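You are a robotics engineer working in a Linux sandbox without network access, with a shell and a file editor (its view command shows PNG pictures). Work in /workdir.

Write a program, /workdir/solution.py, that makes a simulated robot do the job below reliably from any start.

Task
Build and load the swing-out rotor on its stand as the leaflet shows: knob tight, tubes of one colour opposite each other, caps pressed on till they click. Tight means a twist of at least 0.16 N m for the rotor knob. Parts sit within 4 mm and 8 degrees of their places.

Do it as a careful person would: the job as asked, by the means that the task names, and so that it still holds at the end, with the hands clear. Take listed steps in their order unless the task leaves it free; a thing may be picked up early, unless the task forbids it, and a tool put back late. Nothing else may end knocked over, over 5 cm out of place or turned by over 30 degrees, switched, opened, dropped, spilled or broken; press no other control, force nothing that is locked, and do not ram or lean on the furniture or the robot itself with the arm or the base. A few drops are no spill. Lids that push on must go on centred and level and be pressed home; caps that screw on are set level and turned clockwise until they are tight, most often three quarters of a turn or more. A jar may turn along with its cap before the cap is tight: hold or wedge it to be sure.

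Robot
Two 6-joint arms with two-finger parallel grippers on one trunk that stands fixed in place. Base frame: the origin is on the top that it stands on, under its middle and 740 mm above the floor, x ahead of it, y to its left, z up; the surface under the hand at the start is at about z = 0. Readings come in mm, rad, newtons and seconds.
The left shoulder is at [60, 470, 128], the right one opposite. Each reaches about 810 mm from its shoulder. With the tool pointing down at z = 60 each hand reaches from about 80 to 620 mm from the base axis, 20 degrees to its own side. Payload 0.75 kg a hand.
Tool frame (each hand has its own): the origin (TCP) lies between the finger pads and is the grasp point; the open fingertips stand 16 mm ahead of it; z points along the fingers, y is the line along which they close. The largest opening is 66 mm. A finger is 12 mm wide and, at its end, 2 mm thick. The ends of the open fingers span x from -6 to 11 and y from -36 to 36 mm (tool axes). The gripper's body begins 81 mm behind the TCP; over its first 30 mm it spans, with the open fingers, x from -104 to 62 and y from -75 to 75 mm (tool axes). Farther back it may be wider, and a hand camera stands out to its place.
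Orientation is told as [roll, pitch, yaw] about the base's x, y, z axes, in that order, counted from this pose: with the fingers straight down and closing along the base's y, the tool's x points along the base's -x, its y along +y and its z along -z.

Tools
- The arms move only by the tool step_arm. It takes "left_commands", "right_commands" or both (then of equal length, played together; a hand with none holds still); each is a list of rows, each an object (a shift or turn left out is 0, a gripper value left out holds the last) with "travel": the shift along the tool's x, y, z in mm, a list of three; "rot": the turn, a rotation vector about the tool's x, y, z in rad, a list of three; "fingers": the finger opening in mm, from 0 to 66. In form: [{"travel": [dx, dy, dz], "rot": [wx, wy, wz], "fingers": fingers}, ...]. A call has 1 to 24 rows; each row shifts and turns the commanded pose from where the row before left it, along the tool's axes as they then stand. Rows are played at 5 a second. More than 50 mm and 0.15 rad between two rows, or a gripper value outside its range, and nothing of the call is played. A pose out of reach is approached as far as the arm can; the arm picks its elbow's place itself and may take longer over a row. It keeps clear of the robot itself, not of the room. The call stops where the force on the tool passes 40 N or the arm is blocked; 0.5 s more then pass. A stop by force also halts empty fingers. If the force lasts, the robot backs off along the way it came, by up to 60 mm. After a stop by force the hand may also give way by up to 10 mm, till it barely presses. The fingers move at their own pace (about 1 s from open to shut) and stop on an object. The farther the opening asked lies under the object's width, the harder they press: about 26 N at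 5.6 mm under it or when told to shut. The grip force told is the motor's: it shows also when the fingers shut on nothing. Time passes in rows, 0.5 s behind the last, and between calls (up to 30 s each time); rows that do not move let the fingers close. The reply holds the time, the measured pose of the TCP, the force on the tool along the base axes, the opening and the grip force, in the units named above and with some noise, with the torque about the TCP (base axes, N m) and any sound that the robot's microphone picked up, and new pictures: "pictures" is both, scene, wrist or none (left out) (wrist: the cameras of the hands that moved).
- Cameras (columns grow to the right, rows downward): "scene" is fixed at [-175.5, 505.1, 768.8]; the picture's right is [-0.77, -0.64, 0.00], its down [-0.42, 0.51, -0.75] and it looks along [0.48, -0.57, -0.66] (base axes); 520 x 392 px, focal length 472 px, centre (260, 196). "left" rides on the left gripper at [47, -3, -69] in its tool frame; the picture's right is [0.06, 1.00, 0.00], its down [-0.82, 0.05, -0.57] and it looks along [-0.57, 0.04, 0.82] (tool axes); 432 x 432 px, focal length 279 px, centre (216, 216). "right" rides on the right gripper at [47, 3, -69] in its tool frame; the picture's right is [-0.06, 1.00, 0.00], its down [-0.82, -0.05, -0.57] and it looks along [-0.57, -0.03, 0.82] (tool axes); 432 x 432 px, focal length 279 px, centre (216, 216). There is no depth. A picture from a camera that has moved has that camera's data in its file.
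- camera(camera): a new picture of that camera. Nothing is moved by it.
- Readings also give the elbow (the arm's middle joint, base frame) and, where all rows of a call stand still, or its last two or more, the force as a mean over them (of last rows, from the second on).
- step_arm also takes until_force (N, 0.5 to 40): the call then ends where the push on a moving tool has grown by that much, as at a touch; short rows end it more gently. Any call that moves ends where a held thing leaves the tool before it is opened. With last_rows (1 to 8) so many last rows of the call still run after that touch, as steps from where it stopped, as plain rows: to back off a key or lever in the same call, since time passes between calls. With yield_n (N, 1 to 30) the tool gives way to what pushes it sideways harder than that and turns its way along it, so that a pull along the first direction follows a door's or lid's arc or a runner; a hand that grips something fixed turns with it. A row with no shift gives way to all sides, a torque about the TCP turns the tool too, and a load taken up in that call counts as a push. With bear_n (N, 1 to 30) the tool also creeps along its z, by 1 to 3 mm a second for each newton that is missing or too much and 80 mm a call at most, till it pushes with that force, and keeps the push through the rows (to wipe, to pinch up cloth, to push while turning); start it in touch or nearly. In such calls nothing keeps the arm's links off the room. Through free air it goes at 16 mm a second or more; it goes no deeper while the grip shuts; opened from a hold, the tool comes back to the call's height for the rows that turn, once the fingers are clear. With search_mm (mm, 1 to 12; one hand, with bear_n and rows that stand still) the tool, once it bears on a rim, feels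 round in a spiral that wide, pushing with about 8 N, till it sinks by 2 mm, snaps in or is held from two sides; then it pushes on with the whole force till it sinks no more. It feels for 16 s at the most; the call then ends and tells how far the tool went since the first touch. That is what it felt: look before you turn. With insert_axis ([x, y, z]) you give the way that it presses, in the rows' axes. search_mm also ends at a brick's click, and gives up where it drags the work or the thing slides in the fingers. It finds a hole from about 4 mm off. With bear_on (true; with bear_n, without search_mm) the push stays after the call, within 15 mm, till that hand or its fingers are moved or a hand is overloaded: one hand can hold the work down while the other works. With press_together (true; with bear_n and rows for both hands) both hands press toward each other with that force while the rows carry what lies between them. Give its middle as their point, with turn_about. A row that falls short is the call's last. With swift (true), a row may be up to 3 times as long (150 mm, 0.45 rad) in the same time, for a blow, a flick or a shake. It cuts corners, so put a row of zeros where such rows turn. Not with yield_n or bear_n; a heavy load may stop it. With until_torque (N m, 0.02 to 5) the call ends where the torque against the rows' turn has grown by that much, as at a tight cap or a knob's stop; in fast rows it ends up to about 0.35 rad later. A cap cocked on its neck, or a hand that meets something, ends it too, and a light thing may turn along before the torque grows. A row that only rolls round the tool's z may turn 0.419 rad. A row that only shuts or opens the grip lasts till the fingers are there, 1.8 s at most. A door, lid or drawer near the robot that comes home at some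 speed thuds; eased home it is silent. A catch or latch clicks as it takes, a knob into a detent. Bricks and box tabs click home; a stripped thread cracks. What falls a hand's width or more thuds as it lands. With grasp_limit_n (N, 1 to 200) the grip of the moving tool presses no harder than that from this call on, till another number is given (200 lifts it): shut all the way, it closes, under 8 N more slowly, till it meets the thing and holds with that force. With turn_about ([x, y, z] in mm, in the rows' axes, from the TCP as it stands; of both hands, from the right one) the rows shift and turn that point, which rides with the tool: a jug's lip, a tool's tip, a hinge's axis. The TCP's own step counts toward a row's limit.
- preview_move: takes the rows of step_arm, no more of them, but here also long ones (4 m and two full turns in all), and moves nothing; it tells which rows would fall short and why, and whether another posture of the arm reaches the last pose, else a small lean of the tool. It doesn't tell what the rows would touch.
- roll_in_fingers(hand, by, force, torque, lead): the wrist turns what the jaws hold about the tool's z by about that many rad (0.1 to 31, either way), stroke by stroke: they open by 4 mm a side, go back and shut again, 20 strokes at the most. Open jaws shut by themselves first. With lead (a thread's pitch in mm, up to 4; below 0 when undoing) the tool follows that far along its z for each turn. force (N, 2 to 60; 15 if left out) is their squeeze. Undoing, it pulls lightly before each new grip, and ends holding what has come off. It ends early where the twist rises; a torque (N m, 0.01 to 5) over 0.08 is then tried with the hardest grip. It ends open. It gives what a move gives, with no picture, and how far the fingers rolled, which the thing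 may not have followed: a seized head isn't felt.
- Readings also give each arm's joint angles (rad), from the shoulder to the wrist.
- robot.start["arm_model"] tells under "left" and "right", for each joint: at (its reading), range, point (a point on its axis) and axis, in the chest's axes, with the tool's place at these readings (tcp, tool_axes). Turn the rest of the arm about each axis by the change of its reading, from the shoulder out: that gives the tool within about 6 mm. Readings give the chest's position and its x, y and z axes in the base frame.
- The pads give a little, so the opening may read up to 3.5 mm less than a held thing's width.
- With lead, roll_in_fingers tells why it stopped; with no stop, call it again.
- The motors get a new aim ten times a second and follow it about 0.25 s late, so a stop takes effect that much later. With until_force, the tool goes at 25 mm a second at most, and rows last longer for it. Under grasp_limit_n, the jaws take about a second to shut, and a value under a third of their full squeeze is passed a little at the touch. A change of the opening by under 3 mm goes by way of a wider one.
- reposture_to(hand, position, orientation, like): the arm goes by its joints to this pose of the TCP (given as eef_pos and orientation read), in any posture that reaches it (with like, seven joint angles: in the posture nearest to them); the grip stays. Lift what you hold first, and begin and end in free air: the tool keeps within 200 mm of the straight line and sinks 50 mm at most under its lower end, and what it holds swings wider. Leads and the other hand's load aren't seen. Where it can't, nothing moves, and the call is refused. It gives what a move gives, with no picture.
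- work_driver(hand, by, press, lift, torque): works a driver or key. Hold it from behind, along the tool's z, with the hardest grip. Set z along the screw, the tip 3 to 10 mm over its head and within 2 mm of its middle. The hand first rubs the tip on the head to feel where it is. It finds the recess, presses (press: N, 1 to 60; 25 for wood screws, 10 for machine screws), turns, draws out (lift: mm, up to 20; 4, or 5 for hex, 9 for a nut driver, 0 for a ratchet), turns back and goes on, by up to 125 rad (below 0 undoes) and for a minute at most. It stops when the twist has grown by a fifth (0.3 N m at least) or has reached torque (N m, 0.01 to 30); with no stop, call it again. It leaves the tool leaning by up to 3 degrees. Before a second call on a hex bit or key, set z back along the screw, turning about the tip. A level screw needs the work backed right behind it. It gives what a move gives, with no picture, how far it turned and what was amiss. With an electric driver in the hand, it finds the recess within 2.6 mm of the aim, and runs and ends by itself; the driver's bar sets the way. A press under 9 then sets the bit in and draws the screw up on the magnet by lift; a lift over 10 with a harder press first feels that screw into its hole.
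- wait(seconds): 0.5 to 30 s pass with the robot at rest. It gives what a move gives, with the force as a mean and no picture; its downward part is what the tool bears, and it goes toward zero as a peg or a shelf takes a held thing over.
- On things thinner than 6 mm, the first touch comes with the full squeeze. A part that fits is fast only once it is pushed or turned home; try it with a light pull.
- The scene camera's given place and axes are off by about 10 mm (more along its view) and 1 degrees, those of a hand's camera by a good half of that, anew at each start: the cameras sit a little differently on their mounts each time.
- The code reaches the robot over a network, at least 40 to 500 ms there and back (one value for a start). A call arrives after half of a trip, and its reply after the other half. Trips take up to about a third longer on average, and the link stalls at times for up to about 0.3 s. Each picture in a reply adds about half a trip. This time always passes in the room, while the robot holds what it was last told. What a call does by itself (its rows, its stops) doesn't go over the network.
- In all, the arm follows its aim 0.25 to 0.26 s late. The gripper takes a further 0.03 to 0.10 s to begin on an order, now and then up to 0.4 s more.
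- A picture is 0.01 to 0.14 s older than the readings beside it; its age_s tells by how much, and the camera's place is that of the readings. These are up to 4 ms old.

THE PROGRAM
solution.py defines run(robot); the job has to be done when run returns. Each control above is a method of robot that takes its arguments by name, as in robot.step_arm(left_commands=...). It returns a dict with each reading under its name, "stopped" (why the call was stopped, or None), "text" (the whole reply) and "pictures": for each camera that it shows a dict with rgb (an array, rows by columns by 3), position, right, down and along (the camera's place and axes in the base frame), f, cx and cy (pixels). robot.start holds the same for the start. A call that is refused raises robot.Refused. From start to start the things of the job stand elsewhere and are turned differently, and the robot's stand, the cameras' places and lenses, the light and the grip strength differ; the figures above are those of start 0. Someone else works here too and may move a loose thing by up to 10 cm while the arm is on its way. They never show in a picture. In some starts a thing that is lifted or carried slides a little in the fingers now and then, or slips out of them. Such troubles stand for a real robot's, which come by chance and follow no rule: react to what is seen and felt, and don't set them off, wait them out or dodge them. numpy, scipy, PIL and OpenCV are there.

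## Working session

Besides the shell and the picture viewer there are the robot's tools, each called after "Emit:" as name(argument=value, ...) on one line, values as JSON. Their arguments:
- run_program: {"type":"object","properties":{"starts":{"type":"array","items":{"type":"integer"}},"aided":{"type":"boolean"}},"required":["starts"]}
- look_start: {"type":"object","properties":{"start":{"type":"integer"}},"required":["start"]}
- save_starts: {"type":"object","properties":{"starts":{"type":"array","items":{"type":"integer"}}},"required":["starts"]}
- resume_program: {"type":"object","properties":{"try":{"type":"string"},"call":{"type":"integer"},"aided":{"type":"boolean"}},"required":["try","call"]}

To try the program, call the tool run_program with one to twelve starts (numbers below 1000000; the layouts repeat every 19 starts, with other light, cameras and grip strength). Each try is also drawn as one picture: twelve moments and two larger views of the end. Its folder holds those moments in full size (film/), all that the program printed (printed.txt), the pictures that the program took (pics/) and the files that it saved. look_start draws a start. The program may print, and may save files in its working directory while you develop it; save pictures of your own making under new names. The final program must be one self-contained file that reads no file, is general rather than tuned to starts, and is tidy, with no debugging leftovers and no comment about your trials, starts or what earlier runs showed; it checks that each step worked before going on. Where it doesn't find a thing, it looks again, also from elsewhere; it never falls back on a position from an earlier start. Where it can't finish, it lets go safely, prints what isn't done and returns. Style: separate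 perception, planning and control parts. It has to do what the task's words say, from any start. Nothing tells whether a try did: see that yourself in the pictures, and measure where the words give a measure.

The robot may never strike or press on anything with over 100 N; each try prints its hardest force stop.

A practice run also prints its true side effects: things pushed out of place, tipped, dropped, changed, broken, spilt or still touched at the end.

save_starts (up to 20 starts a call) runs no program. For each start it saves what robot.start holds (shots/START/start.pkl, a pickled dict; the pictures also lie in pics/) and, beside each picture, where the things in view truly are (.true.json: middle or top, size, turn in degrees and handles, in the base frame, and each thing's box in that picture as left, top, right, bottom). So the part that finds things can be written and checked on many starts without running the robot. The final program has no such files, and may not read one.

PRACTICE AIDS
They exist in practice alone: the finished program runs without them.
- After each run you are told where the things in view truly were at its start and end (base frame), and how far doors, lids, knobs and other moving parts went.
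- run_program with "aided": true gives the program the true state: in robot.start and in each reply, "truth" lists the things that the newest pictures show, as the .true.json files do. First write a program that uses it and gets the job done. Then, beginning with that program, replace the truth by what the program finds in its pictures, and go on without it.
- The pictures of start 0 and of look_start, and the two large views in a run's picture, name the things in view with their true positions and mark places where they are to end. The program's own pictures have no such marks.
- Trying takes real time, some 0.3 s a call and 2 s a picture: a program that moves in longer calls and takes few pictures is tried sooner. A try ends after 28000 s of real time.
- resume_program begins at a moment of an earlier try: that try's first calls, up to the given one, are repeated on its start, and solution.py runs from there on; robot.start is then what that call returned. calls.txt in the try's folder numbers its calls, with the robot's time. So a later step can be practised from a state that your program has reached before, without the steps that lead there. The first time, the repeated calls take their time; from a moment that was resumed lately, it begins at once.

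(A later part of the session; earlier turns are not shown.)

```bash
cd /workdir && cat src/45_search.py
```

```text
# ======================================================================================
# Perception: finding the parts and the bounds of the room
# ======================================================================================

LOG, FLIPS = [], []  #dbg
RACK_FLOOR = 4.5
RACK_HOLES = np.array([(x, 0, 0) for x in (-63, -21, 21, 63)])
# The supports from which a fit is worth a closer look, will do after one, and needs none.
FAINT, CONVINCING, CERTAIN = 0.35, 0.53, 0.62


def table_grid(x_range, y_range, spacing=4.0):
    x, y = np.meshgrid(np.arange(*x_range, spacing), np.arange(*y_range, spacing), indexing="ij")
    return np.stack([x, y, np.zeros_like(x)], axis=-1)


def learn_table_colour(model, views):
    spots = table_grid((120, 400), (-450, 250), 10).reshape(-1, 3)
    samples = []
    for view in views:
        if view.model is model:
            pixels = view.project(spots)[0]
            samples.append(read_pixels(view.smooth, pixels)[view.shows(pixels)])
    model.table_colour = np.median(np.vstack(samples), axis=0)


class Sight:
    """What a view can show beside and in front of the known things."""

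    def __init__(self, view, known):
        self.view = view
        self.screens = [thing for thing in known if thing.shape in (LEAFLET, TRUNK)]
        self.range = view.open_sight * np.uint16(700)
        for thing in sorted(known, key=lambda thing: -norm(thing.middle - view.eye)):
            if thing.shape.opaque and thing not in self.screens:
                for solid in thing.shape.solids:
                    pixels, depth = view.project(apply(thing.pose, solid.corners))
                    if depth.min() > 20:
                        cv2.fillConvexPoly(self.range, cv2.convexHull(np.int32(pixels.round())), int(depth.mean()))
        for balls in view.screens:
            for pixel, depth, radius in zip(*view.project(balls.centres), balls.radii):
                if depth > radius + 20:
                    cv2.circle(self.range, pixel.round().astype(int).tolist(), round(view.focal * radius / depth), 0, -1)

    def rows(self, points):
        """Which of these points lie in or near the picture, with nothing large before them."""
        view = self.view
        pixels, depth = view.project(points)
        rows = np.flatnonzero((depth > 40) & (depth < 700) & (np.abs(pixels - view.centre).max(axis=1) < 1.1 * view.centre[0]))
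        for screen in self.screens:
            rows = rows[~screen.hides(points[rows], view.eye)]
        return rows

    def shows(self, pixels, depth):
        return depth < read_pixels(self.range, pixels)


def colour_share(points, colour, sights):
    """For each row of points, the share of their sightings that have the colour."""
    agreeing, seen = np.zeros(len(points)), np.zeros(len(points))
    for sight in sights:
        rows = sight.rows(points.mean(axis=1))
        pixels, depth = sight.view.project(points[rows])
        shown = sight.shows(pixels, depth)
        agreeing[rows] += np.mean(shown & sight.view.has_colour(pixels, colour), axis=1)
        seen[rows] += np.mean(shown, axis=1)
    return agreeing / (seen + 0.2)


def edge_score(shape, poses, sights):
    """For each of many poses, how well the edges in the views follow a rough outline."""
    turns_freely = shape is not ROTOR
    eye = [230, 0, shape.height / 2 + 300 * round(poses[:, 2, 2].mean())] if turns_freely else 1000 * UP
    edges = shape.outline(np.array(eye))
    edges = edges[::1 + len(edges) // 70]
    total, seen = np.zeros(len(poses)), np.zeros(len(poses))
    for sight in sights:
        view, rows = sight.view, sight.rows(apply(poses, [[0, 0, shape.height / 2]])[:, 0])
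        facing = poses[rows]
        if turns_freely:
            toward = np.einsum("ni,nij->nj", view.eye - facing[:, :3, 3], facing[:, :3, :3])
            facing = facing @ turn("z", np.arctan2(toward[:, 1], toward[:, 0]))
        pixels, depth = view.project(apply(facing, edges[:, :3]))
        along = unit(view.project(apply(facing, edges[:, :3] + edges[:, 3:]))[0] - pixels) @ [1, -1j]
        sharp, blurred = (read_pixels(field, pixels) @ [0.01, 0.01j] for field in view.edge_fields)
        shown = sight.shows(pixels, depth)
        total[rows] -= np.mean(shown * np.real(np.where(depth > 190, sharp, blurred) * along**2), axis=1)
        seen[rows] += np.mean(shown, axis=1)
    return total / (seen + 0.5)


def resting_poses(shape, posture):
    """The ways in which a part can rest with its middle over the origin."""
    if posture == "lying":
        return np.concatenate([turn("z", np.arange(0, 360, 10) * DEG) @ pose for pose in shape.lying_poses])
    spins = turn("z", np.arange(0, 90, 5 if shape is ROTOR else 90) * DEG)
    if posture == "inverted":
        return spins @ shift(z=shape.height) @ turn("y", math.pi)
    return spins @ shift(z=RACK_FLOOR if shape in TUBES else 0)


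def ranked_variants(part, variants, views, others):
    """Several poses of a part, those first whose outline the views bear out best."""
    screens = [in_the_way(part, others, view) for view in views]

    def merit(pose):
        matches = [match_outline(part.shape, pose, view, own, 0) for view, own in zip(views, screens)]
        return sum(match.hits - 0.4 * len(match.points) for match in matches)

    return sorted(variants, key=merit, reverse=True)


def best_variant(part, variants, views, others):
    return ranked_variants(part, variants, views, others)[0]


def fit_resting(part, views, others, slack=6.0, level=0.5):
    """Fits a part that is not held; level is the doubt about the table's height."""
    lying = part.posture == "lying"
    wobble = 0.04 if part.shape in TUBES else 0.02 if lying else 0
    spread = [10, 10, level, wobble, wobble, 0.2 if lying or part.shape.period else 0]
    return fit_part(part, views, others, [4, 4, 3, 0.07, 0.07, 0.1] if part.perched else spread, shift(*part.middle), slack)


def pin_evidence(part, views, others):
    """How much the views speak for a bucket's pins being where its pose puts them."""
    total = 0.0
    for view in views:
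        points, pixels, normals = visible_outline(BUCKET, part.pose, view, in_the_way(part, others, view))
        on_pins = norm(apply(inverse(part.pose), points)[:, :2]) > 20
        if on_pins.any():
            total += np.sum(edge_offsets(view, pixels[on_pins], normals[on_pins], 1.0, boldness=1.0)[1] - 0.35)
    return total


def fit_with_spin(part, views, others, level):
    """Fits a part that is not held, and searches for its spin where that shows only faintly."""
    shape, fit = part.shape, fit_resting(part, views, others, level=level)
    if shape not in (BUCKET, STAND) or fit.support < FAINT:
        return fit
    spins = fit.pose @ turn("z", wrap(np.arange(60) / 60, 1) * shape.period)
    if shape is BUCKET:
        spun = max(spins, key=lambda pose: pin_evidence(Part(shape, pose), views, others) + 2 * pose[:, 0] @ fit.pose[:, 0])
    else:
        spun = best_variant(part, spins, views, others)
    return fit_resting(Part(shape, spun), views, others, 1.5, level)


def bore_evidence(part, views, others):
    """How much the views speak for a dark bore in an adapter's top; below 0 they show a plain face."""
    points = apply(part.pose, np.vstack([ring(radius, part.shape.height, 8) for radius in (3, 12.5)])[:, :3])
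    total = 0.0
    for view in views:
        pixels = view.project(points)[0]
        hidden = any(screen.hides(points, view.eye).any() for screen in in_the_way(part, others, view))
        if unit(view.eye - part.top) @ part.pose[:3, 2] > 0.25 and view.shows(pixels).all() and not hidden:
            bore, rim = np.median(read_pixels(view.smooth, pixels)[:, 1].reshape(2, -1), axis=1) + 1
            total += 35 * np.clip(math.log(rim / bore) - 0.15, -0.15, 0.15)
    return total


def rim_evidence(part, views, others):
    """How much the views speak for a cap's teal rim being where its pose puts it."""
    rim = np.vstack([ring(21.5, height, 16) for height in (0.5, 3, 5.5)])[:, :3]
    return sum(colour_votes(part, rim, "teal", views, others))


END_EVIDENCE = {ADAPTER: bore_evidence, BUCKET: pin_evidence, CAP: rim_evidence}


def fit_either_way(part, views, others, level=0.5):
    """Fits a part that is not held, and turns it end for end if the views clearly ask for that."""
    shape = part.shape

    def merit(fit):
        if shape in END_EVIDENCE:
            return END_EVIDENCE[shape](Part(shape, fit.pose), views, others)
        return fit.evidence * (fit.support - 0.5)

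    def turned(fit):
        return fit_with_spin(Part(shape, fit.pose @ shape.end_for_end), views, others, level)

    fit = fit_with_spin(part, views, others, level)
    if fit.support > FAINT and (shape in END_EVIDENCE or shape is KNOB and (part.posture == "lying" or part.perched)):
        rival = turned(fit)
        if merit(rival) > merit(fit):
            fit = max(fit, turned(rival), key=merit)
        FLIPS.append((shape.name, merit(fit) - merit(rival)))  #dbg
        if merit(rival) > merit(fit) + 3.5:
            return rival
    return fit


@dataclass
class Sighting:
    part: Part
    support: float
    merit: float


def confirm(shape, guess, views, known, level):
    """Takes a roughly found part to its exact pose."""
    views = views_of(Part(shape, guess), views)
    fit = fit_either_way(Part(shape, guess), views, known, level)
    if FAINT < fit.support < CERTAIN + 0.06:
        retries = [fit_resting(Part(shape, shift(*aside) @ fit.pose), views, known, 3, level) for aside in ring(4, 0, 5)[:, :3]]
        fit = max(fit, *retries, key=lambda fit: fit.support)
    part = Part(shape, fit.pose)
    merit = fit.support * colour_agreement(part, views, known) * fit.evidence / (fit.evidence + 30)
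    return Sighting(part, fit.support * min(0.7 + fit.evidence / 120, 1), merit)


def unoccupied(shape, points, known):
    """Whether the known things leave room for the middle of a part at each of these points."""
    gaps = [thing.distance(points) for thing in known if not (shape in TUBES and thing.shape is RACK)]
    return np.min(gaps, axis=0) > 0.8 * min(shape.radius, shape.height / 2, 20) - 3


def pose_scores(shape, poses, sights, most):
    """Scores by colour and edges for those of the poses that match best in colour, and 0 for the others."""
    share = colour_share(apply(poses, shape.colour_points), shape.colour, sights)
    likely = np.argsort(-share)[:min(np.sum(share > 0.35), most)]
    scores = np.zeros(len(poses))
    for rows in np.array_split(likely, 1 + len(likely) // 1500) if len(likely) else ():
        scores[rows] = share[rows] * edge_score(shape, poses[rows], sights)
    return scores


def resting_guesses(shape, posture, spots, sights, known):
    """Poses in which a part may rest on the table, with their scores."""
    rests = resting_poses(shape, posture)
    core = apply(rests[0], [[0, 0, shape.height / 2]])
    spots = spots[unoccupied(shape, spots + core, known)]
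    if shape in TUBES and posture == "lying":
        lids = apply(rests, [np.mean(shape.colour_points, axis=0)])[:, 0]
        rests, core = shift(*-lids[:, :2].T) @ rests, lids[:1] * UP
    if len(rests) > 1:
        spots = spots[colour_share(spots[:, None] + core, shape.colour, sights) > 0.5]
    guesses = []
    for rest in rests:
        poses = shift(*spots.T) @ rest
        scores = pose_scores(shape, poses, sights, 16000 // len(rests))
        guesses.append((poses[scores > 0], scores[scores > 0]))
    return tuple(map(np.concatenate, zip(*guesses)))


def peaks(shape, poses, scores, most):
    """The best scoring poses that lie apart from each other."""
    middles, scores = apply(poses, [[0, 0, shape.height / 2]])[:, 0], scores.copy()
    found = []
    while len(found) < most and scores.max(initial=0) > 0.08:
        found.append(scores.argmax())
        scores[norm(middles - middles[found[-1]]) < 1.5 * shape.radius] = 0
    return found


def tumbled_guesses(shape, spots, sights, known):
    """Poses in which a part may lean on or lie over other things, with their scores."""
    chance = np.random.default_rng(len(sights))
    cloud = spots[chance.integers(len(spots), size=300000)] + np.outer(chance.uniform(4, 160, 300000), UP)
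    gaps = np.min([thing.distance(cloud) for thing in known], axis=0)
    cloud = cloud[(gaps > 3) & (gaps < 1.7 * shape.height + shape.radius)]
    weights = colour_share(cloud[:, None], shape.colour, sights) ** 8 + 1e-9
    poses = shift(*chance.choice(cloud, 40000, p=weights / weights.sum()).T)
    poses[:, :3, :3] = Rotation.from_quat(chance.normal(size=(len(poses), 4))).as_matrix()
    poses = poses @ shift(*-chance.choice(shape.colour_points, len(poses)).T)
    middle = shift(z=shape.height / 2)

    def scores_of(poses, most):
        return pose_scores(shape, poses, sights, most) * unoccupied(shape, (poses @ middle)[:, :3, 3], known)

    def climb(family, scores):
        for spread in (6, 4, 2.5, 1.5):
            steps = chance.normal(0, spread, (400, 6)) / np.repeat([1, 0.6 * max(shape.height, 2 * shape.radius)], 3)
            steps[:8] = 0
            parents = itertools.cycle(family[np.argsort(-scores)[:8]] @ middle)
            family = np.array([nudge(parent, step) for parent, step in zip(parents, steps)]) @ inverse(middle)
            scores = scores_of(family, 300)
        return family[scores.argmax()], scores.max()

    scores, middles = scores_of(poses, 5000), (poses @ middle)[:, :3, 3]
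    guesses = [climb(poses, scores * (norm(middles - middles[index]) < 25)) for index in peaks(shape, poses, 2 * scores, 6)]
    return np.array([pose for pose, _ in guesses]).reshape(-1, 4, 4), np.array([score for _, score in guesses])


def search(shape, posture, spots, views, known, most, level=0.5):
    """Looks for parts of one kind over spots of the table; returns the sightings, the best first."""
    sights = [Sight(view, known) for view in views]
    if posture == "tumbled":
        poses, scores = tumbled_guesses(shape, spots, sights, known)
    else:
        poses, scores = resting_guesses(shape, posture, spots, sights, known)
    sightings = [confirm(shape, poses[index], views, known, level) for index in peaks(shape, poses, scores, most)]
    LOG.extend((shape.name, posture, *s.part.middle.round().astype(int).tolist(), round(scores[i], 2), round(s.merit, 2), round(s.support, 2), round(lean(s.part.pose) / DEG)) for s, i in zip(sightings, peaks(shape, poses, scores, most)))  #dbg
    return sorted((sighting for sighting in sightings if sighting.support > FAINT), key=lambda sighting: -sighting.merit)


def find_leaflet(stand, landmarks, views):
    """The leaflet leans behind the stand and carries most of the landmarks."""
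    printed = landmarks[(landmarks[:, 0] > stand.foot[0] + 60) & (np.abs(landmarks[:, 1] - stand.foot[1]) < 250)]
    guess = shift(np.median(printed @ LEAFLET_SLANT[:3, 0]) / LEAFLET_SLANT[0, 0], stand.foot[1])
    fits = [fit_part(Part(LEAFLET, guess @ shift(y=aside)), views, [], [5, 30, 0, 0, 0, 0.05], slack=12)
            for aside in (-36, -18, 0, 18, 36)]
    return Part(LEAFLET, max(fits, key=lambda fit: fit.support).pose)


def find_walls(leaflet, views):
    """The walls behind the leaflet and to its right begin where the table's colour ends."""
    walls = []
    for heading, span in ((0, (-420, -230)), (-90, (-300, 60))):
        frame = leaflet.pose @ turn("z", heading * DEG)
        strips = table_grid((0, 800), span, 4)[:, ::4]
        share = colour_share(apply(frame, strips), "table", [Sight(view, [leaflet]) for view in views])
        walls.append(Part(WALL, frame @ shift(strips[np.argmax(np.cumsum(share - 0.35)), 0, 0])))
    return walls


def find_rack(tubes, views):
    """The rack, from the tubes that stand in it."""
    feet = np.array([tube.foot for tube in tubes]) * [1, 1, 0]
    poses = np.array([shift(*feet[0]) @ turn("z", angle * DEG) @ shift(*-hole) for angle in range(0, 180, 2) for hole in RACK_HOLES])
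    misses = np.array([cdist(feet, holes).min(axis=1).max() for holes in apply(poses, RACK_HOLES)])
    rack = Part(RACK, poses[misses.argmin()])
    views = views_of(rack, views)
    rack.pose = best_variant(rack, poses[misses < misses.min() + 2], views, tubes)
    rack.pose = fit_resting(rack, views, tubes).pose
    return rack
```

```bash
cd /workdir && cat src/48_scene.py src/60_control.py
```

```text
# ======================================================================================
# Perception: keeping track of the table
# ======================================================================================

POSTURES = {"upright": (ADAPTER, BUCKET, ROTOR, *TUBES, COLLAR, KNOB, CAP),
            "lying": (ADAPTER, BUCKET, *TUBES, COLLAR, KNOB, CAP),
            "inverted": (KNOB, CAP),
            "tumbled": (ADAPTER, BUCKET, ROTOR, *TUBES, COLLAR, KNOB, CAP)}
PLAY = {ROTOR: turn("z", np.arange(-8, 9) * DEG),
        BUCKET: shift(*np.meshgrid([0, -2, 2, -4, 4, -6, 6], [0, -1.7, 1.7])).reshape(-1, 4, 4)}


def sits_right(pose, place):
    """Whether a part in this pose is in its place, or rests there waiting to be fastened."""
    offset = Part(place.shape, pose).top - Part(place.shape, place.pose).top
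    unfastened_rise = {KNOB: 6, CAP: 2}.get(place.shape, 0)
    return norm(offset[:2]) < 5.5 and -3.5 < offset[2] < 3.5 + unfastened_rise and lean(pose) < 6 * DEG


class Scene:
    """What is known of the table."""

    KINDS = POSTURES["upright"]

    def __init__(self, models):
        self.models = models
        self.things = [Part(TRUNK, np.eye(4))]
        self.stand = None
        self.spots = table_grid((-70, 720), (-760, 420)).reshape(-1, 3)  # where parts are looked for
        self.floor = self.spots  # where parts may be put down
        self.hints = []  # sightings of missing parts that need a closer look, the best first

    def all_of(self, *shapes):
        return [thing for thing in self.things if thing.shape in shapes]

    def loose(self, *shapes):
        return [part for part in self.all_of(*shapes or self.KINDS) if part.seat is None]

    def mounted(self, *shapes):
        return [part for part in self.all_of(*shapes) if part.seat or part is self.stand]

    def missing(self):
        return [shape for shape in self.KINDS if len(self.all_of(shape)) < shape.number]

    def unfastened(self):
        return [part for part in self.mounted(KNOB, CAP) if not part.fastened]

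    def rotor_skew(self):
        """How far the rotor stands turned from the middle of its play on the stand."""
        return wrap(bearing(self.mounted(ROTOR)[0].pose[:, 0]) - bearing(self.stand.pose[:, 0]), STAND.period)

    def places(self, step):
        """All places that a step of the leaflet has so far."""
        shapes, carrier, offsets = step
        places = []
        for seat in self.mounted(carrier):
            quarter = round((bearing(seat.foot - self.stand.foot) - wrap(bearing(self.stand.pose[:, 0]), STAND.period)) / STAND.period)
            places += [Place(shapes[quarter % len(shapes)], seat, offset) for offset in offsets]
        return places

    def open_places(self):
        """The empty places of the first step of the leaflet that has any."""
        for step in LEAFLET_STEPS:
            places = [place for place in self.places(step)
                      if all(norm(part.foot - place.pose[:3, 3]) > 30 for part in self.mounted(place.shape))]
            if places:
                return places
        return []

    def place_of(self, part):
        places = [place for step in LEAFLET_STEPS for place in self.places(step) if place.shape is part.shape]
        return min(places, key=lambda place: norm(place.pose[:3, 3] - part.foot))

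    def riders(self, part):
        return [thing for thing in self.things if thing.seat is part]

    def move(self, part, pose):
        """Gives a part a new pose and takes along what is mounted on it."""
        for rider in self.riders(part):
            self.move(rider, pose @ inverse(part.pose) @ rider.pose)
        part.pose = pose

    def learn(self, views):
        """Calibrates the arms and finds the room and the parts in a first round of pictures."""
        landmarks = Landmarks(views)
        calibrate(self.models, views, [landmarks], (20, 10, 5, 3, 2, 1, 1, 0.7, 0.5, 0.5))
        for model in self.models:
            learn_table_colour(model, views)
        stands = search(STAND, "upright", self.spots, views, self.things, 3, level=5)
        if not stands or stands[0].support < CONVINCING:
            raise Trouble("the stand was not found")
        self.stand = stands[0].part
        leaflet = find_leaflet(self.stand, landmarks.sure_points(), views)
        walls = find_walls(leaflet, views)
        self.things += [self.stand, leaflet, *walls, Part(NEXT_WORKPLACE, shift(leaflet.foot[0], self.stand.foot[1]))]
        for shapes, level in ((self.KINDS[:3], 5), (self.KINDS, 0.5)):
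            self.find(shapes, views, ["upright"], level)
            standing = self.all_of(STAND, ROTOR, BUCKET, ADAPTER, COLLAR, KNOB)
            calibrate(self.models, views, [landmarks, Outlines(views, standing, self.things)], (3, 2, 1, 0.5, 0.5))
        leaflet.pose = find_leaflet(self.stand, landmarks.sure_points(), views).pose
        for wall, refound in zip(walls, find_walls(leaflet, views)):
            wall.pose = refound.pose
        self.update(views)
        spots, sights = self.spots[self.spots[:, 0] > 60][::3], [Sight(view, [leaflet]) for view in views]
        self.floor = spots[colour_share(spots[:, None] + ring(25, 0, 6)[:, :3], "table", sights) > 0.45]

    def update(self, views, examined=()):
        """Forgets the loose parts that are not clearly seen in their places, and looks for all that are missing."""
        doubted = []
        for part in self.loose():
            fit = self.fit_loose(part, views_of(part, views))
            if fit.evidence > 25:
                part.pose = fit.pose
                if fit.support < CERTAIN:
                    note('gone', part.shape.name, part.middle, fit.support, fit.evidence)  #dbg
                    self.things.remove(part)
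                    doubted += [part] * bool(fit.support > CONVINCING - 0.05)
        for rotor in self.mounted(ROTOR):
            self.refit_mounted(rotor, views_of(rotor, views))
        for shape in self.KINDS:
            for place in self.open_places():
                part, place = Part(shape, place.pose), place if place.shape is shape else place.lent_to(shape)
                if place and shape in self.missing() and self.settle_on(part, place, views_of(part, views), CONVINCING):
                    self.things.append(part)
        self.find(self.KINDS, views)
        self.admit(doubted)
        self.admit(hint.part for hint in self.hints
                   if hint.support > CONVINCING and any(norm(point - hint.part.middle) < 40 for point in examined))
        self.follow_rack(views)

    def find(self, shapes, views, postures=POSTURES, level=0.5):
        """Adds the missing parts that the views show for certain, and keeps all sightings as hints."""
        self.hints = []
        for posture, shape in itertools.product(postures, shapes):
            wanted = shape.number - len(self.all_of(shape))
            if wanted and shape in POSTURES[posture]:
                sightings = search(shape, posture, self.spots, views, self.things, wanted + 2, level)
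                unrivalled = CERTAIN + 0.1 * (shape is KNOB)  # the knob looks much alike in all postures
                self.admit(sighting.part for sighting in sightings if sighting.support > unrivalled)
                self.hints += sightings
        self.hints.sort(key=lambda hint: -hint.support)
        self.admit(hint.part for hint in self.hints if hint.support > CERTAIN)
        self.hints.sort(key=lambda hint: -hint.merit)

    def admit(self, parts):
        for part in filter(self.could_be, parts):
            self.things.append(part)

    def could_be(self, part):
        """Whether such a part is missing and the known things leave room for it."""
        return part.shape in self.missing() and unoccupied(part.shape, part.middle, self.things)

    def follow_rack(self, views):
        racked = [tube for tube in self.loose(*TUBES) if tube.posture == "upright" and not tube.perched]
        if any(all(rack.distance(tube.foot) > 0 for rack in self.all_of(RACK)) for tube in racked) or len(racked) == 4:
            self.things[:] = [thing for thing in self.things if thing.shape is not RACK] + [find_rack(racked, views)]

    def unseen_floor(self, views):
        """The free spots of the table that too few of the views show."""
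        spots = self.spots[::23] + [0, 0, 20]
        spots = spots[np.min([thing.distance(spots) for thing in self.things], axis=0) > 12]
        sightings = np.zeros(len(spots))
        for view in views:
            sight = Sight(view, self.things)
            rows = sight.rows(spots)
            sightings[rows] += sight.shows(*view.project(spots[rows]))
        return spots[sightings < 3]

    def others(self, part):
        return [thing for thing in self.things if thing is not part]

    def fit_loose(self, part, views):
        return fit_either_way(part, views, self.others(part))

    def vanished(self, views):
        """The loose parts whose places these views show empty."""
        fits = [(part, fit_resting(part, views, self.things)) for part in self.loose()]
        return [part for part, fit in fits if fit.evidence > 40 and fit.support < 0.22]

    def fit_held(self, part, tool, views):
        """Fits a part in the fingers, where it may have slid down, spun, or swung about the pinch."""
        pinch = tool @ shift(*PINCH_POINT)
        others = self.others(part)

        def fit_from(guess, slack=4.0):
            return fit_part(Part(part.shape, guess), views, others, [2, 0.7, 2, 0.02, 0.1, 0.03], pinch, slack)

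        def merit(fit):
            return fit.support + 0.25 * part.shape.opaque * colour_agreement(Part(part.shape, fit.pose), views, others)

        slips = [shift(z=-slide) @ pinch @ turn("y", swing * DEG) @ inverse(pinch) @ part.pose
                 for slide in (-6, -3, 0, 3, 6, 9, 12, 16) for swing in (0, -3, 3, -6, 6, -10, 10, -15, 15, -21, 21, -28, 28)]
        steady = fit_from(part.pose)
        slipped = max(map(fit_from, ranked_variants(part, slips, views, others)[:4]), key=merit)
        fit = slipped if merit(slipped) > merit(steady) + 0.06 and slipped.support > steady.support else steady
        if part.shape.period:
            fit = fit_from(best_variant(part, fit.pose @ turn("z", np.arange(-24, 25, 2) * DEG), views, others), 1.0)
        return fit

    def refit_mounted(self, part, views):
        """Follows a mounted part, and the parts that carry it, within their play."""
        if part.seat not in (None, self.stand):
            self.refit_mounted(part.seat, views)
        others = self.others(part)
        guess = Part(part.shape, best_variant(part, part.pose @ PLAY.get(part.shape, np.eye(4)[None]), views, others))
        spread = [1, 1, 0.3, 0, 0, 0.02 * (part.shape.period > 0)]
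        fit = fit_part(guess, views, others, spread, shift(*guess.top), 3.0)
        note('  seat', part.shape.name, difference(fit.pose, part.pose) * U6, fit.support, fit.evidence)  #dbg
        if fit.support > CONVINCING and fit.evidence > 25:
            self.move(part, fit.pose)

    def sighting_at(self, place, views, others):
        """The best fit of a part in a place, or perched above it."""
        part = Part(place.shape, place.pose)
        raised = best_variant(part, shift(z=np.arange(0, 42, 3)) @ part.pose, views, others)
        home, perched = (fit_part(Part(part.shape, guess), views, others, [2, 2, 4, 0.03, 0.03, 0.05], shift(*part.top), 5)
                         for guess in (part.pose, raised))
        fit = perched if perched.support > home.support + 0.1 else home
        note(' SETTLE', part.shape.name, Part(part.shape, fit.pose).top - part.top, lean(fit.pose) / DEG, fit.support, fit.evidence); snap('done', views[:2], part.shape, fit.pose, others)  #dbg
        return fit

    def settle_on(self, part, place, views, least_support):
        """Looks for a part at a place. If it is seen, it gets its pose and, if it sits right, its seat."""
        self.refit_mounted(place.seat, views)
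        others = self.others(part)
        fit = self.sighting_at(place, views, others)
        if fit.support < least_support or fit.evidence < 15:
            return False
        if part.shape in TUBES and colour_agreement(Part(part.shape, fit.pose), views, others) < 0.4:
            return False
        if part.shape is ADAPTER and bore_evidence(Part(ADAPTER, fit.pose), views, others) < -3:
            fit.pose = fit.pose @ ADAPTER.end_for_end
        part.seat = place.seat if sits_right(fit.pose, place) and not place.stopover else None
        part.pose = levelled(fit.pose, part.shape.height) if sits_right(fit.pose, place) else fit.pose
        return True

    def askew(self, views):
        """The mounted parts that these views show out of their places."""
        parts = []
        for part in self.mounted(ROTOR, KNOB, BUCKET, CAP):
            self.refit_mounted(part.seat, views)
            fit = self.sighting_at(self.place_of(part), views, self.others(part))
            if fit.support < 0.35 or not sits_right(fit.pose, self.place_of(part)):
                parts.append(part)
        return parts


# ======================================================================================
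# Control
# ======================================================================================

class LagModel:
    """Learns how far each joint comes to rest from its command, through weight and friction."""

    def __init__(self):
        # For each joint: sag per load, friction, friction per load, and a slowly wandering rest.
        self.terms = np.zeros((6, 4))
        self.terms[1:3, 0] = 0.002, 0.004
        self.terms[:, 1] = -0.004, -0.005, -0.007, -0.001, -0.002, -0.005
        self.doubt = np.tile(np.diag([0.002, 0.002, 0.001, 0.002]) ** 2, (6, 1, 1))

    @staticmethod
    def _causes(chain, joints, way):
        upper, fore, tool = chain.frames(joints)
        wrist = apply(fore, [300, 0, 0])
        masses = [(8.2, apply(upper, [40, 0, 205])), (5.2, apply(fore, [140, 0, 0])),
                  (6.9, apply(tool, [-12, 0, -108]))]
        load = np.zeros(6)
        for joint, pivot, borne in ((1, upper[:3, 3], masses), (2, fore[:3, 3], masses[1:]), (4, wrist, masses[2:])):
            load[joint] = sum(weight * np.cross(UP, at - pivot) @ upper[:3, 1] for weight, at in borne) / 1000
        return np.column_stack([load, way, way * np.abs(load), np.ones(6)])

    def lag(self, chain, joints, way):
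        return (self._causes(chain, joints, way) * self.terms).sum(axis=1)

    def surprise(self, chain, joints, way, lag):
        """How far a lag puts the hand from where it was expected."""
        miss = chain.jacobian(joints) @ (lag - self.lag(chain, joints, way))
        return max(norm(miss[:3]), 250 * norm(miss[3:]))

    def learn(self, chain, joints, way, lag, travel):
        self.doubt[:, 3, 3] += 0.001**2 + 0.003**2 * min(norm(travel), 1.0)
        for joint, causes in enumerate(self._causes(chain, joints, way)):
            if abs(way[joint]) > 0.99:
                gain = self.doubt[joint] @ causes / (causes @ self.doubt[joint] @ causes + 0.002**2)
                self.terms[joint] += gain * np.clip(lag[joint] - causes @ self.terms[joint], -0.03, 0.03)
                self.doubt[joint] -= np.outer(gain, causes @ self.doubt[joint])

    def load_changed(self):
        self.doubt[[1, 2, 4], 3, 3] += 0.006**2

    def command_renewed(self):
        self.terms[:, 3] = 0
        self.doubt[:, 3, 3] += 0.006**2


class Arm:
    """Moves one arm in terms of joint angles and true poses."""

    ROWS_PER_CALL = 24
    STILL = {"travel": [0.0, 0.0, 0.0]}
    SOFTNESS = np.array([12, 5.5, 4, 12, 8, 20]) * 1e-6  # of the joints, in rad for each N mm

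    def __init__(self, robot, side):
        self.robot, self.side = robot, side
        self.model = ArmModel(robot.start, side)
        self.told = self.model.readings.chain
        self.lags = LagModel()
        self.way = np.zeros(6)  # which way each joint moved last
        self.load = None  # the part in the fingers
        self.hold = np.eye(4)  # its pose in tool axes
        self.heard_click = False
        self._read(robot.start)
        self.command = self.joints.copy()  # the motors' aim
        self.relabel = np.zeros(6)  # how far from that aim the robot counts its rows since a stop
        self.command_known = False
        self.command_fresh = False  # no move has been made since it was given

    @property
    def tool(self):
        return self.model.chain.tool(self.joints)

    @property
    def balls(self):
        return arm_balls(self.model.chain, self.joints, self.opening)

    def _read(self, reply):
        self.reply = reply
        self.joints = self.model.readings.joints(reply)
        self.opening = reply[self.side + "_gripper_width"]
        self.twist = reply[self.side + "_torque"][2]
        self.heard_click |= any(sound in str(reply.get("heard")) for sound in ("click", "snap"))
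        if self.load:
            self.load.pose = self.tool @ self.hold

    def _step(self, rows, **options):
        lag = self.joints - self.command
        self._read(self.robot.step_arm(**{self.side + "_commands": rows}, **options))
        self.command_known &= not self.reply["stopped"] and "out of reach" not in self.reply["text"]
        if self.reply["stopped"]:
            self.command, self.relabel = self.joints - lag, lag
        if self.load and not self.grips(self.load.shape):
            name, self.load = self.load.shape.name, None
            raise Slip(f"the {name} slipped out of the fingers")
        if self.reply["stopped"] and "torque grew" not in self.reply["text"]:
            raise Trouble(f"the {self.side} arm was stopped: {self.reply['stopped']}")

    def grips(self, shape):
        return -7 < self.opening - HANDLING[shape].width < 3

    def take_hold_of_command(self):
        """Gives the arm, in free air, an absolute command from which relative rows can be counted."""
        if not self.command_known:
            self.lags.command_renewed()
            command = self._command_for(self.joints)
            try:
                self._read(self.robot.reposture_to(**self.model.readings.posture_request(command)))
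            except self.robot.Refused:
                return
            self.command, self.relabel = command, np.zeros(6)
            self.command_known = self.command_fresh = True

    def _command_for(self, joints):
        return np.clip(joints - self.lags.lag(self.told, joints, self.way), Chain.LOWER - 0.03, Chain.UPPER + 0.03)

    def send(self, commands, **options):
        """Plays joint commands as they are, one row each; tells whether all were played."""
        for first in range(0, len(commands), self.ROWS_PER_CALL):
            batch = np.array(commands[first:first + self.ROWS_PER_CALL])
            tools = self.told.tool(np.vstack([self.command, batch]) + self.relabel)
            steps = [difference(inverse(a) @ b, np.eye(4)) for a, b in zip(tools, tools[1:])]
            try:
                self._step([{"travel": step[:3].tolist(), "rot": step[3:].tolist()} for step in steps], **options)
            finally:
                if not self.reply["stopped"]:
                    self.command = batch[-1]
            if self.reply["stopped"]:
                return False
        return True

    def follow(self, postures, pace=40.0, free=True):
        """Goes through postures at up to pace mm a row; in free air it learns its lag."""
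        start = self.joints
        corners = np.vstack([start, postures])
        fine = np.vstack([start] + [np.linspace(a, b, 21)[1:] for a, b in zip(corners, corners[1:])])
        tools = self.told.tool(fine)
        spin = Rotation.from_matrix(tools[1:, :3, :3] @ tools[:-1, :3, :3].transpose(0, 2, 1)).magnitude()
        effort = np.maximum(norm(np.diff(tools[:, :3, 3], axis=0)), 330 * spin)
        progress = np.r_[0, np.cumsum(effort + 1e-6)]
        strides = [0.3 * pace]
        while sum(strides) < progress[-1]:
            strides.insert(len(strides) // 2, min(0.3 + 0.35 * (len(strides) // 2), 1) * pace)
        stops = np.cumsum(strides) * progress[-1] / sum(strides)
        commands, last = [self.command], start
        for joints in np.column_stack([np.interp(stops, progress, column) for column in fine.T]):
            self.way = np.clip(self.way + (joints - last) / 0.0012, -1, 1)
            command, last = self._command_for(joints), joints
            step = difference(*self.told.tool(np.array([command, commands[-1]]) + self.relabel))
            pieces = math.ceil(max(norm(step[:3]) / 48, norm(step[3:]) / 0.144, 1e-9))
            commands += list(np.linspace(commands[-1], command, pieces + 1)[1:])
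        self.send(commands[1:])
        if free and self.command_known:
            self._learn_lag(self.joints - start)

    def _learn_lag(self, travel):
        """Learns from where the arm came to rest, unless the robot has evidently altered the command."""
        state = self.told, self.joints, self.way, self.joints - self.command
        if self.lags.surprise(*state) > 7: note('SURPRISE', self.side, self.lags.surprise(*state), self.command_fresh, bool(self.load))  #dbg
        if self.command_fresh or self.lags.surprise(*state) < (12 if self.load else 8):
            self.lags.learn(*state, travel)
        else:
            self.command_known = False
        self.command_fresh = False

    def glide(self, tool, pace=20.0, free=True):
        """Moves the tool along a straight line."""
        start = self.tool
        step = difference(tool, start)
        shares = np.linspace(0, 1, 2 + int(norm(step[:3]) / 6))[1:]
        postures = self.model.chain.solve(np.array([nudge(start, share * step) for share in shares]))
        if Chain.slack(postures).min() < -0.03:
            raise NoWay(f"a pose is out of the {self.side} arm's reach")
        self.follow(postures, pace, free)

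    def roll(self, angle, stride=0.4, **options):
        """Rolls the hand about its fingers' line; tells whether it got all the way."""
        self.way[5] = np.sign(angle)
        goal = self.command + [0, 0, 0, 0, 0, angle]
        return self.send(np.linspace(self.command, goal, math.ceil(abs(angle) / stride) + 1)[1:], **options)

    def bear_down(self, force):
        """Winds the soft joints up until the tool presses straight down with about this force."""
        torques = self.told.jacobian(self.joints)[2] * -force
        self.way = np.where(np.abs(torques) > 200, np.sign(torques), self.way)
        self.send(np.linspace(self.command, self._command_for(self.joints) + self.SOFTNESS * torques, 4)[[1, 2, 3, 3, 3]])

    def grip(self, opening):
        self._step([{"fingers": float(min(opening, WIDE_OPEN))}, self.STILL])

    def look(self):
        self._step([self.STILL], pictures="wrist")
        return View(self.model, self.reply)
```

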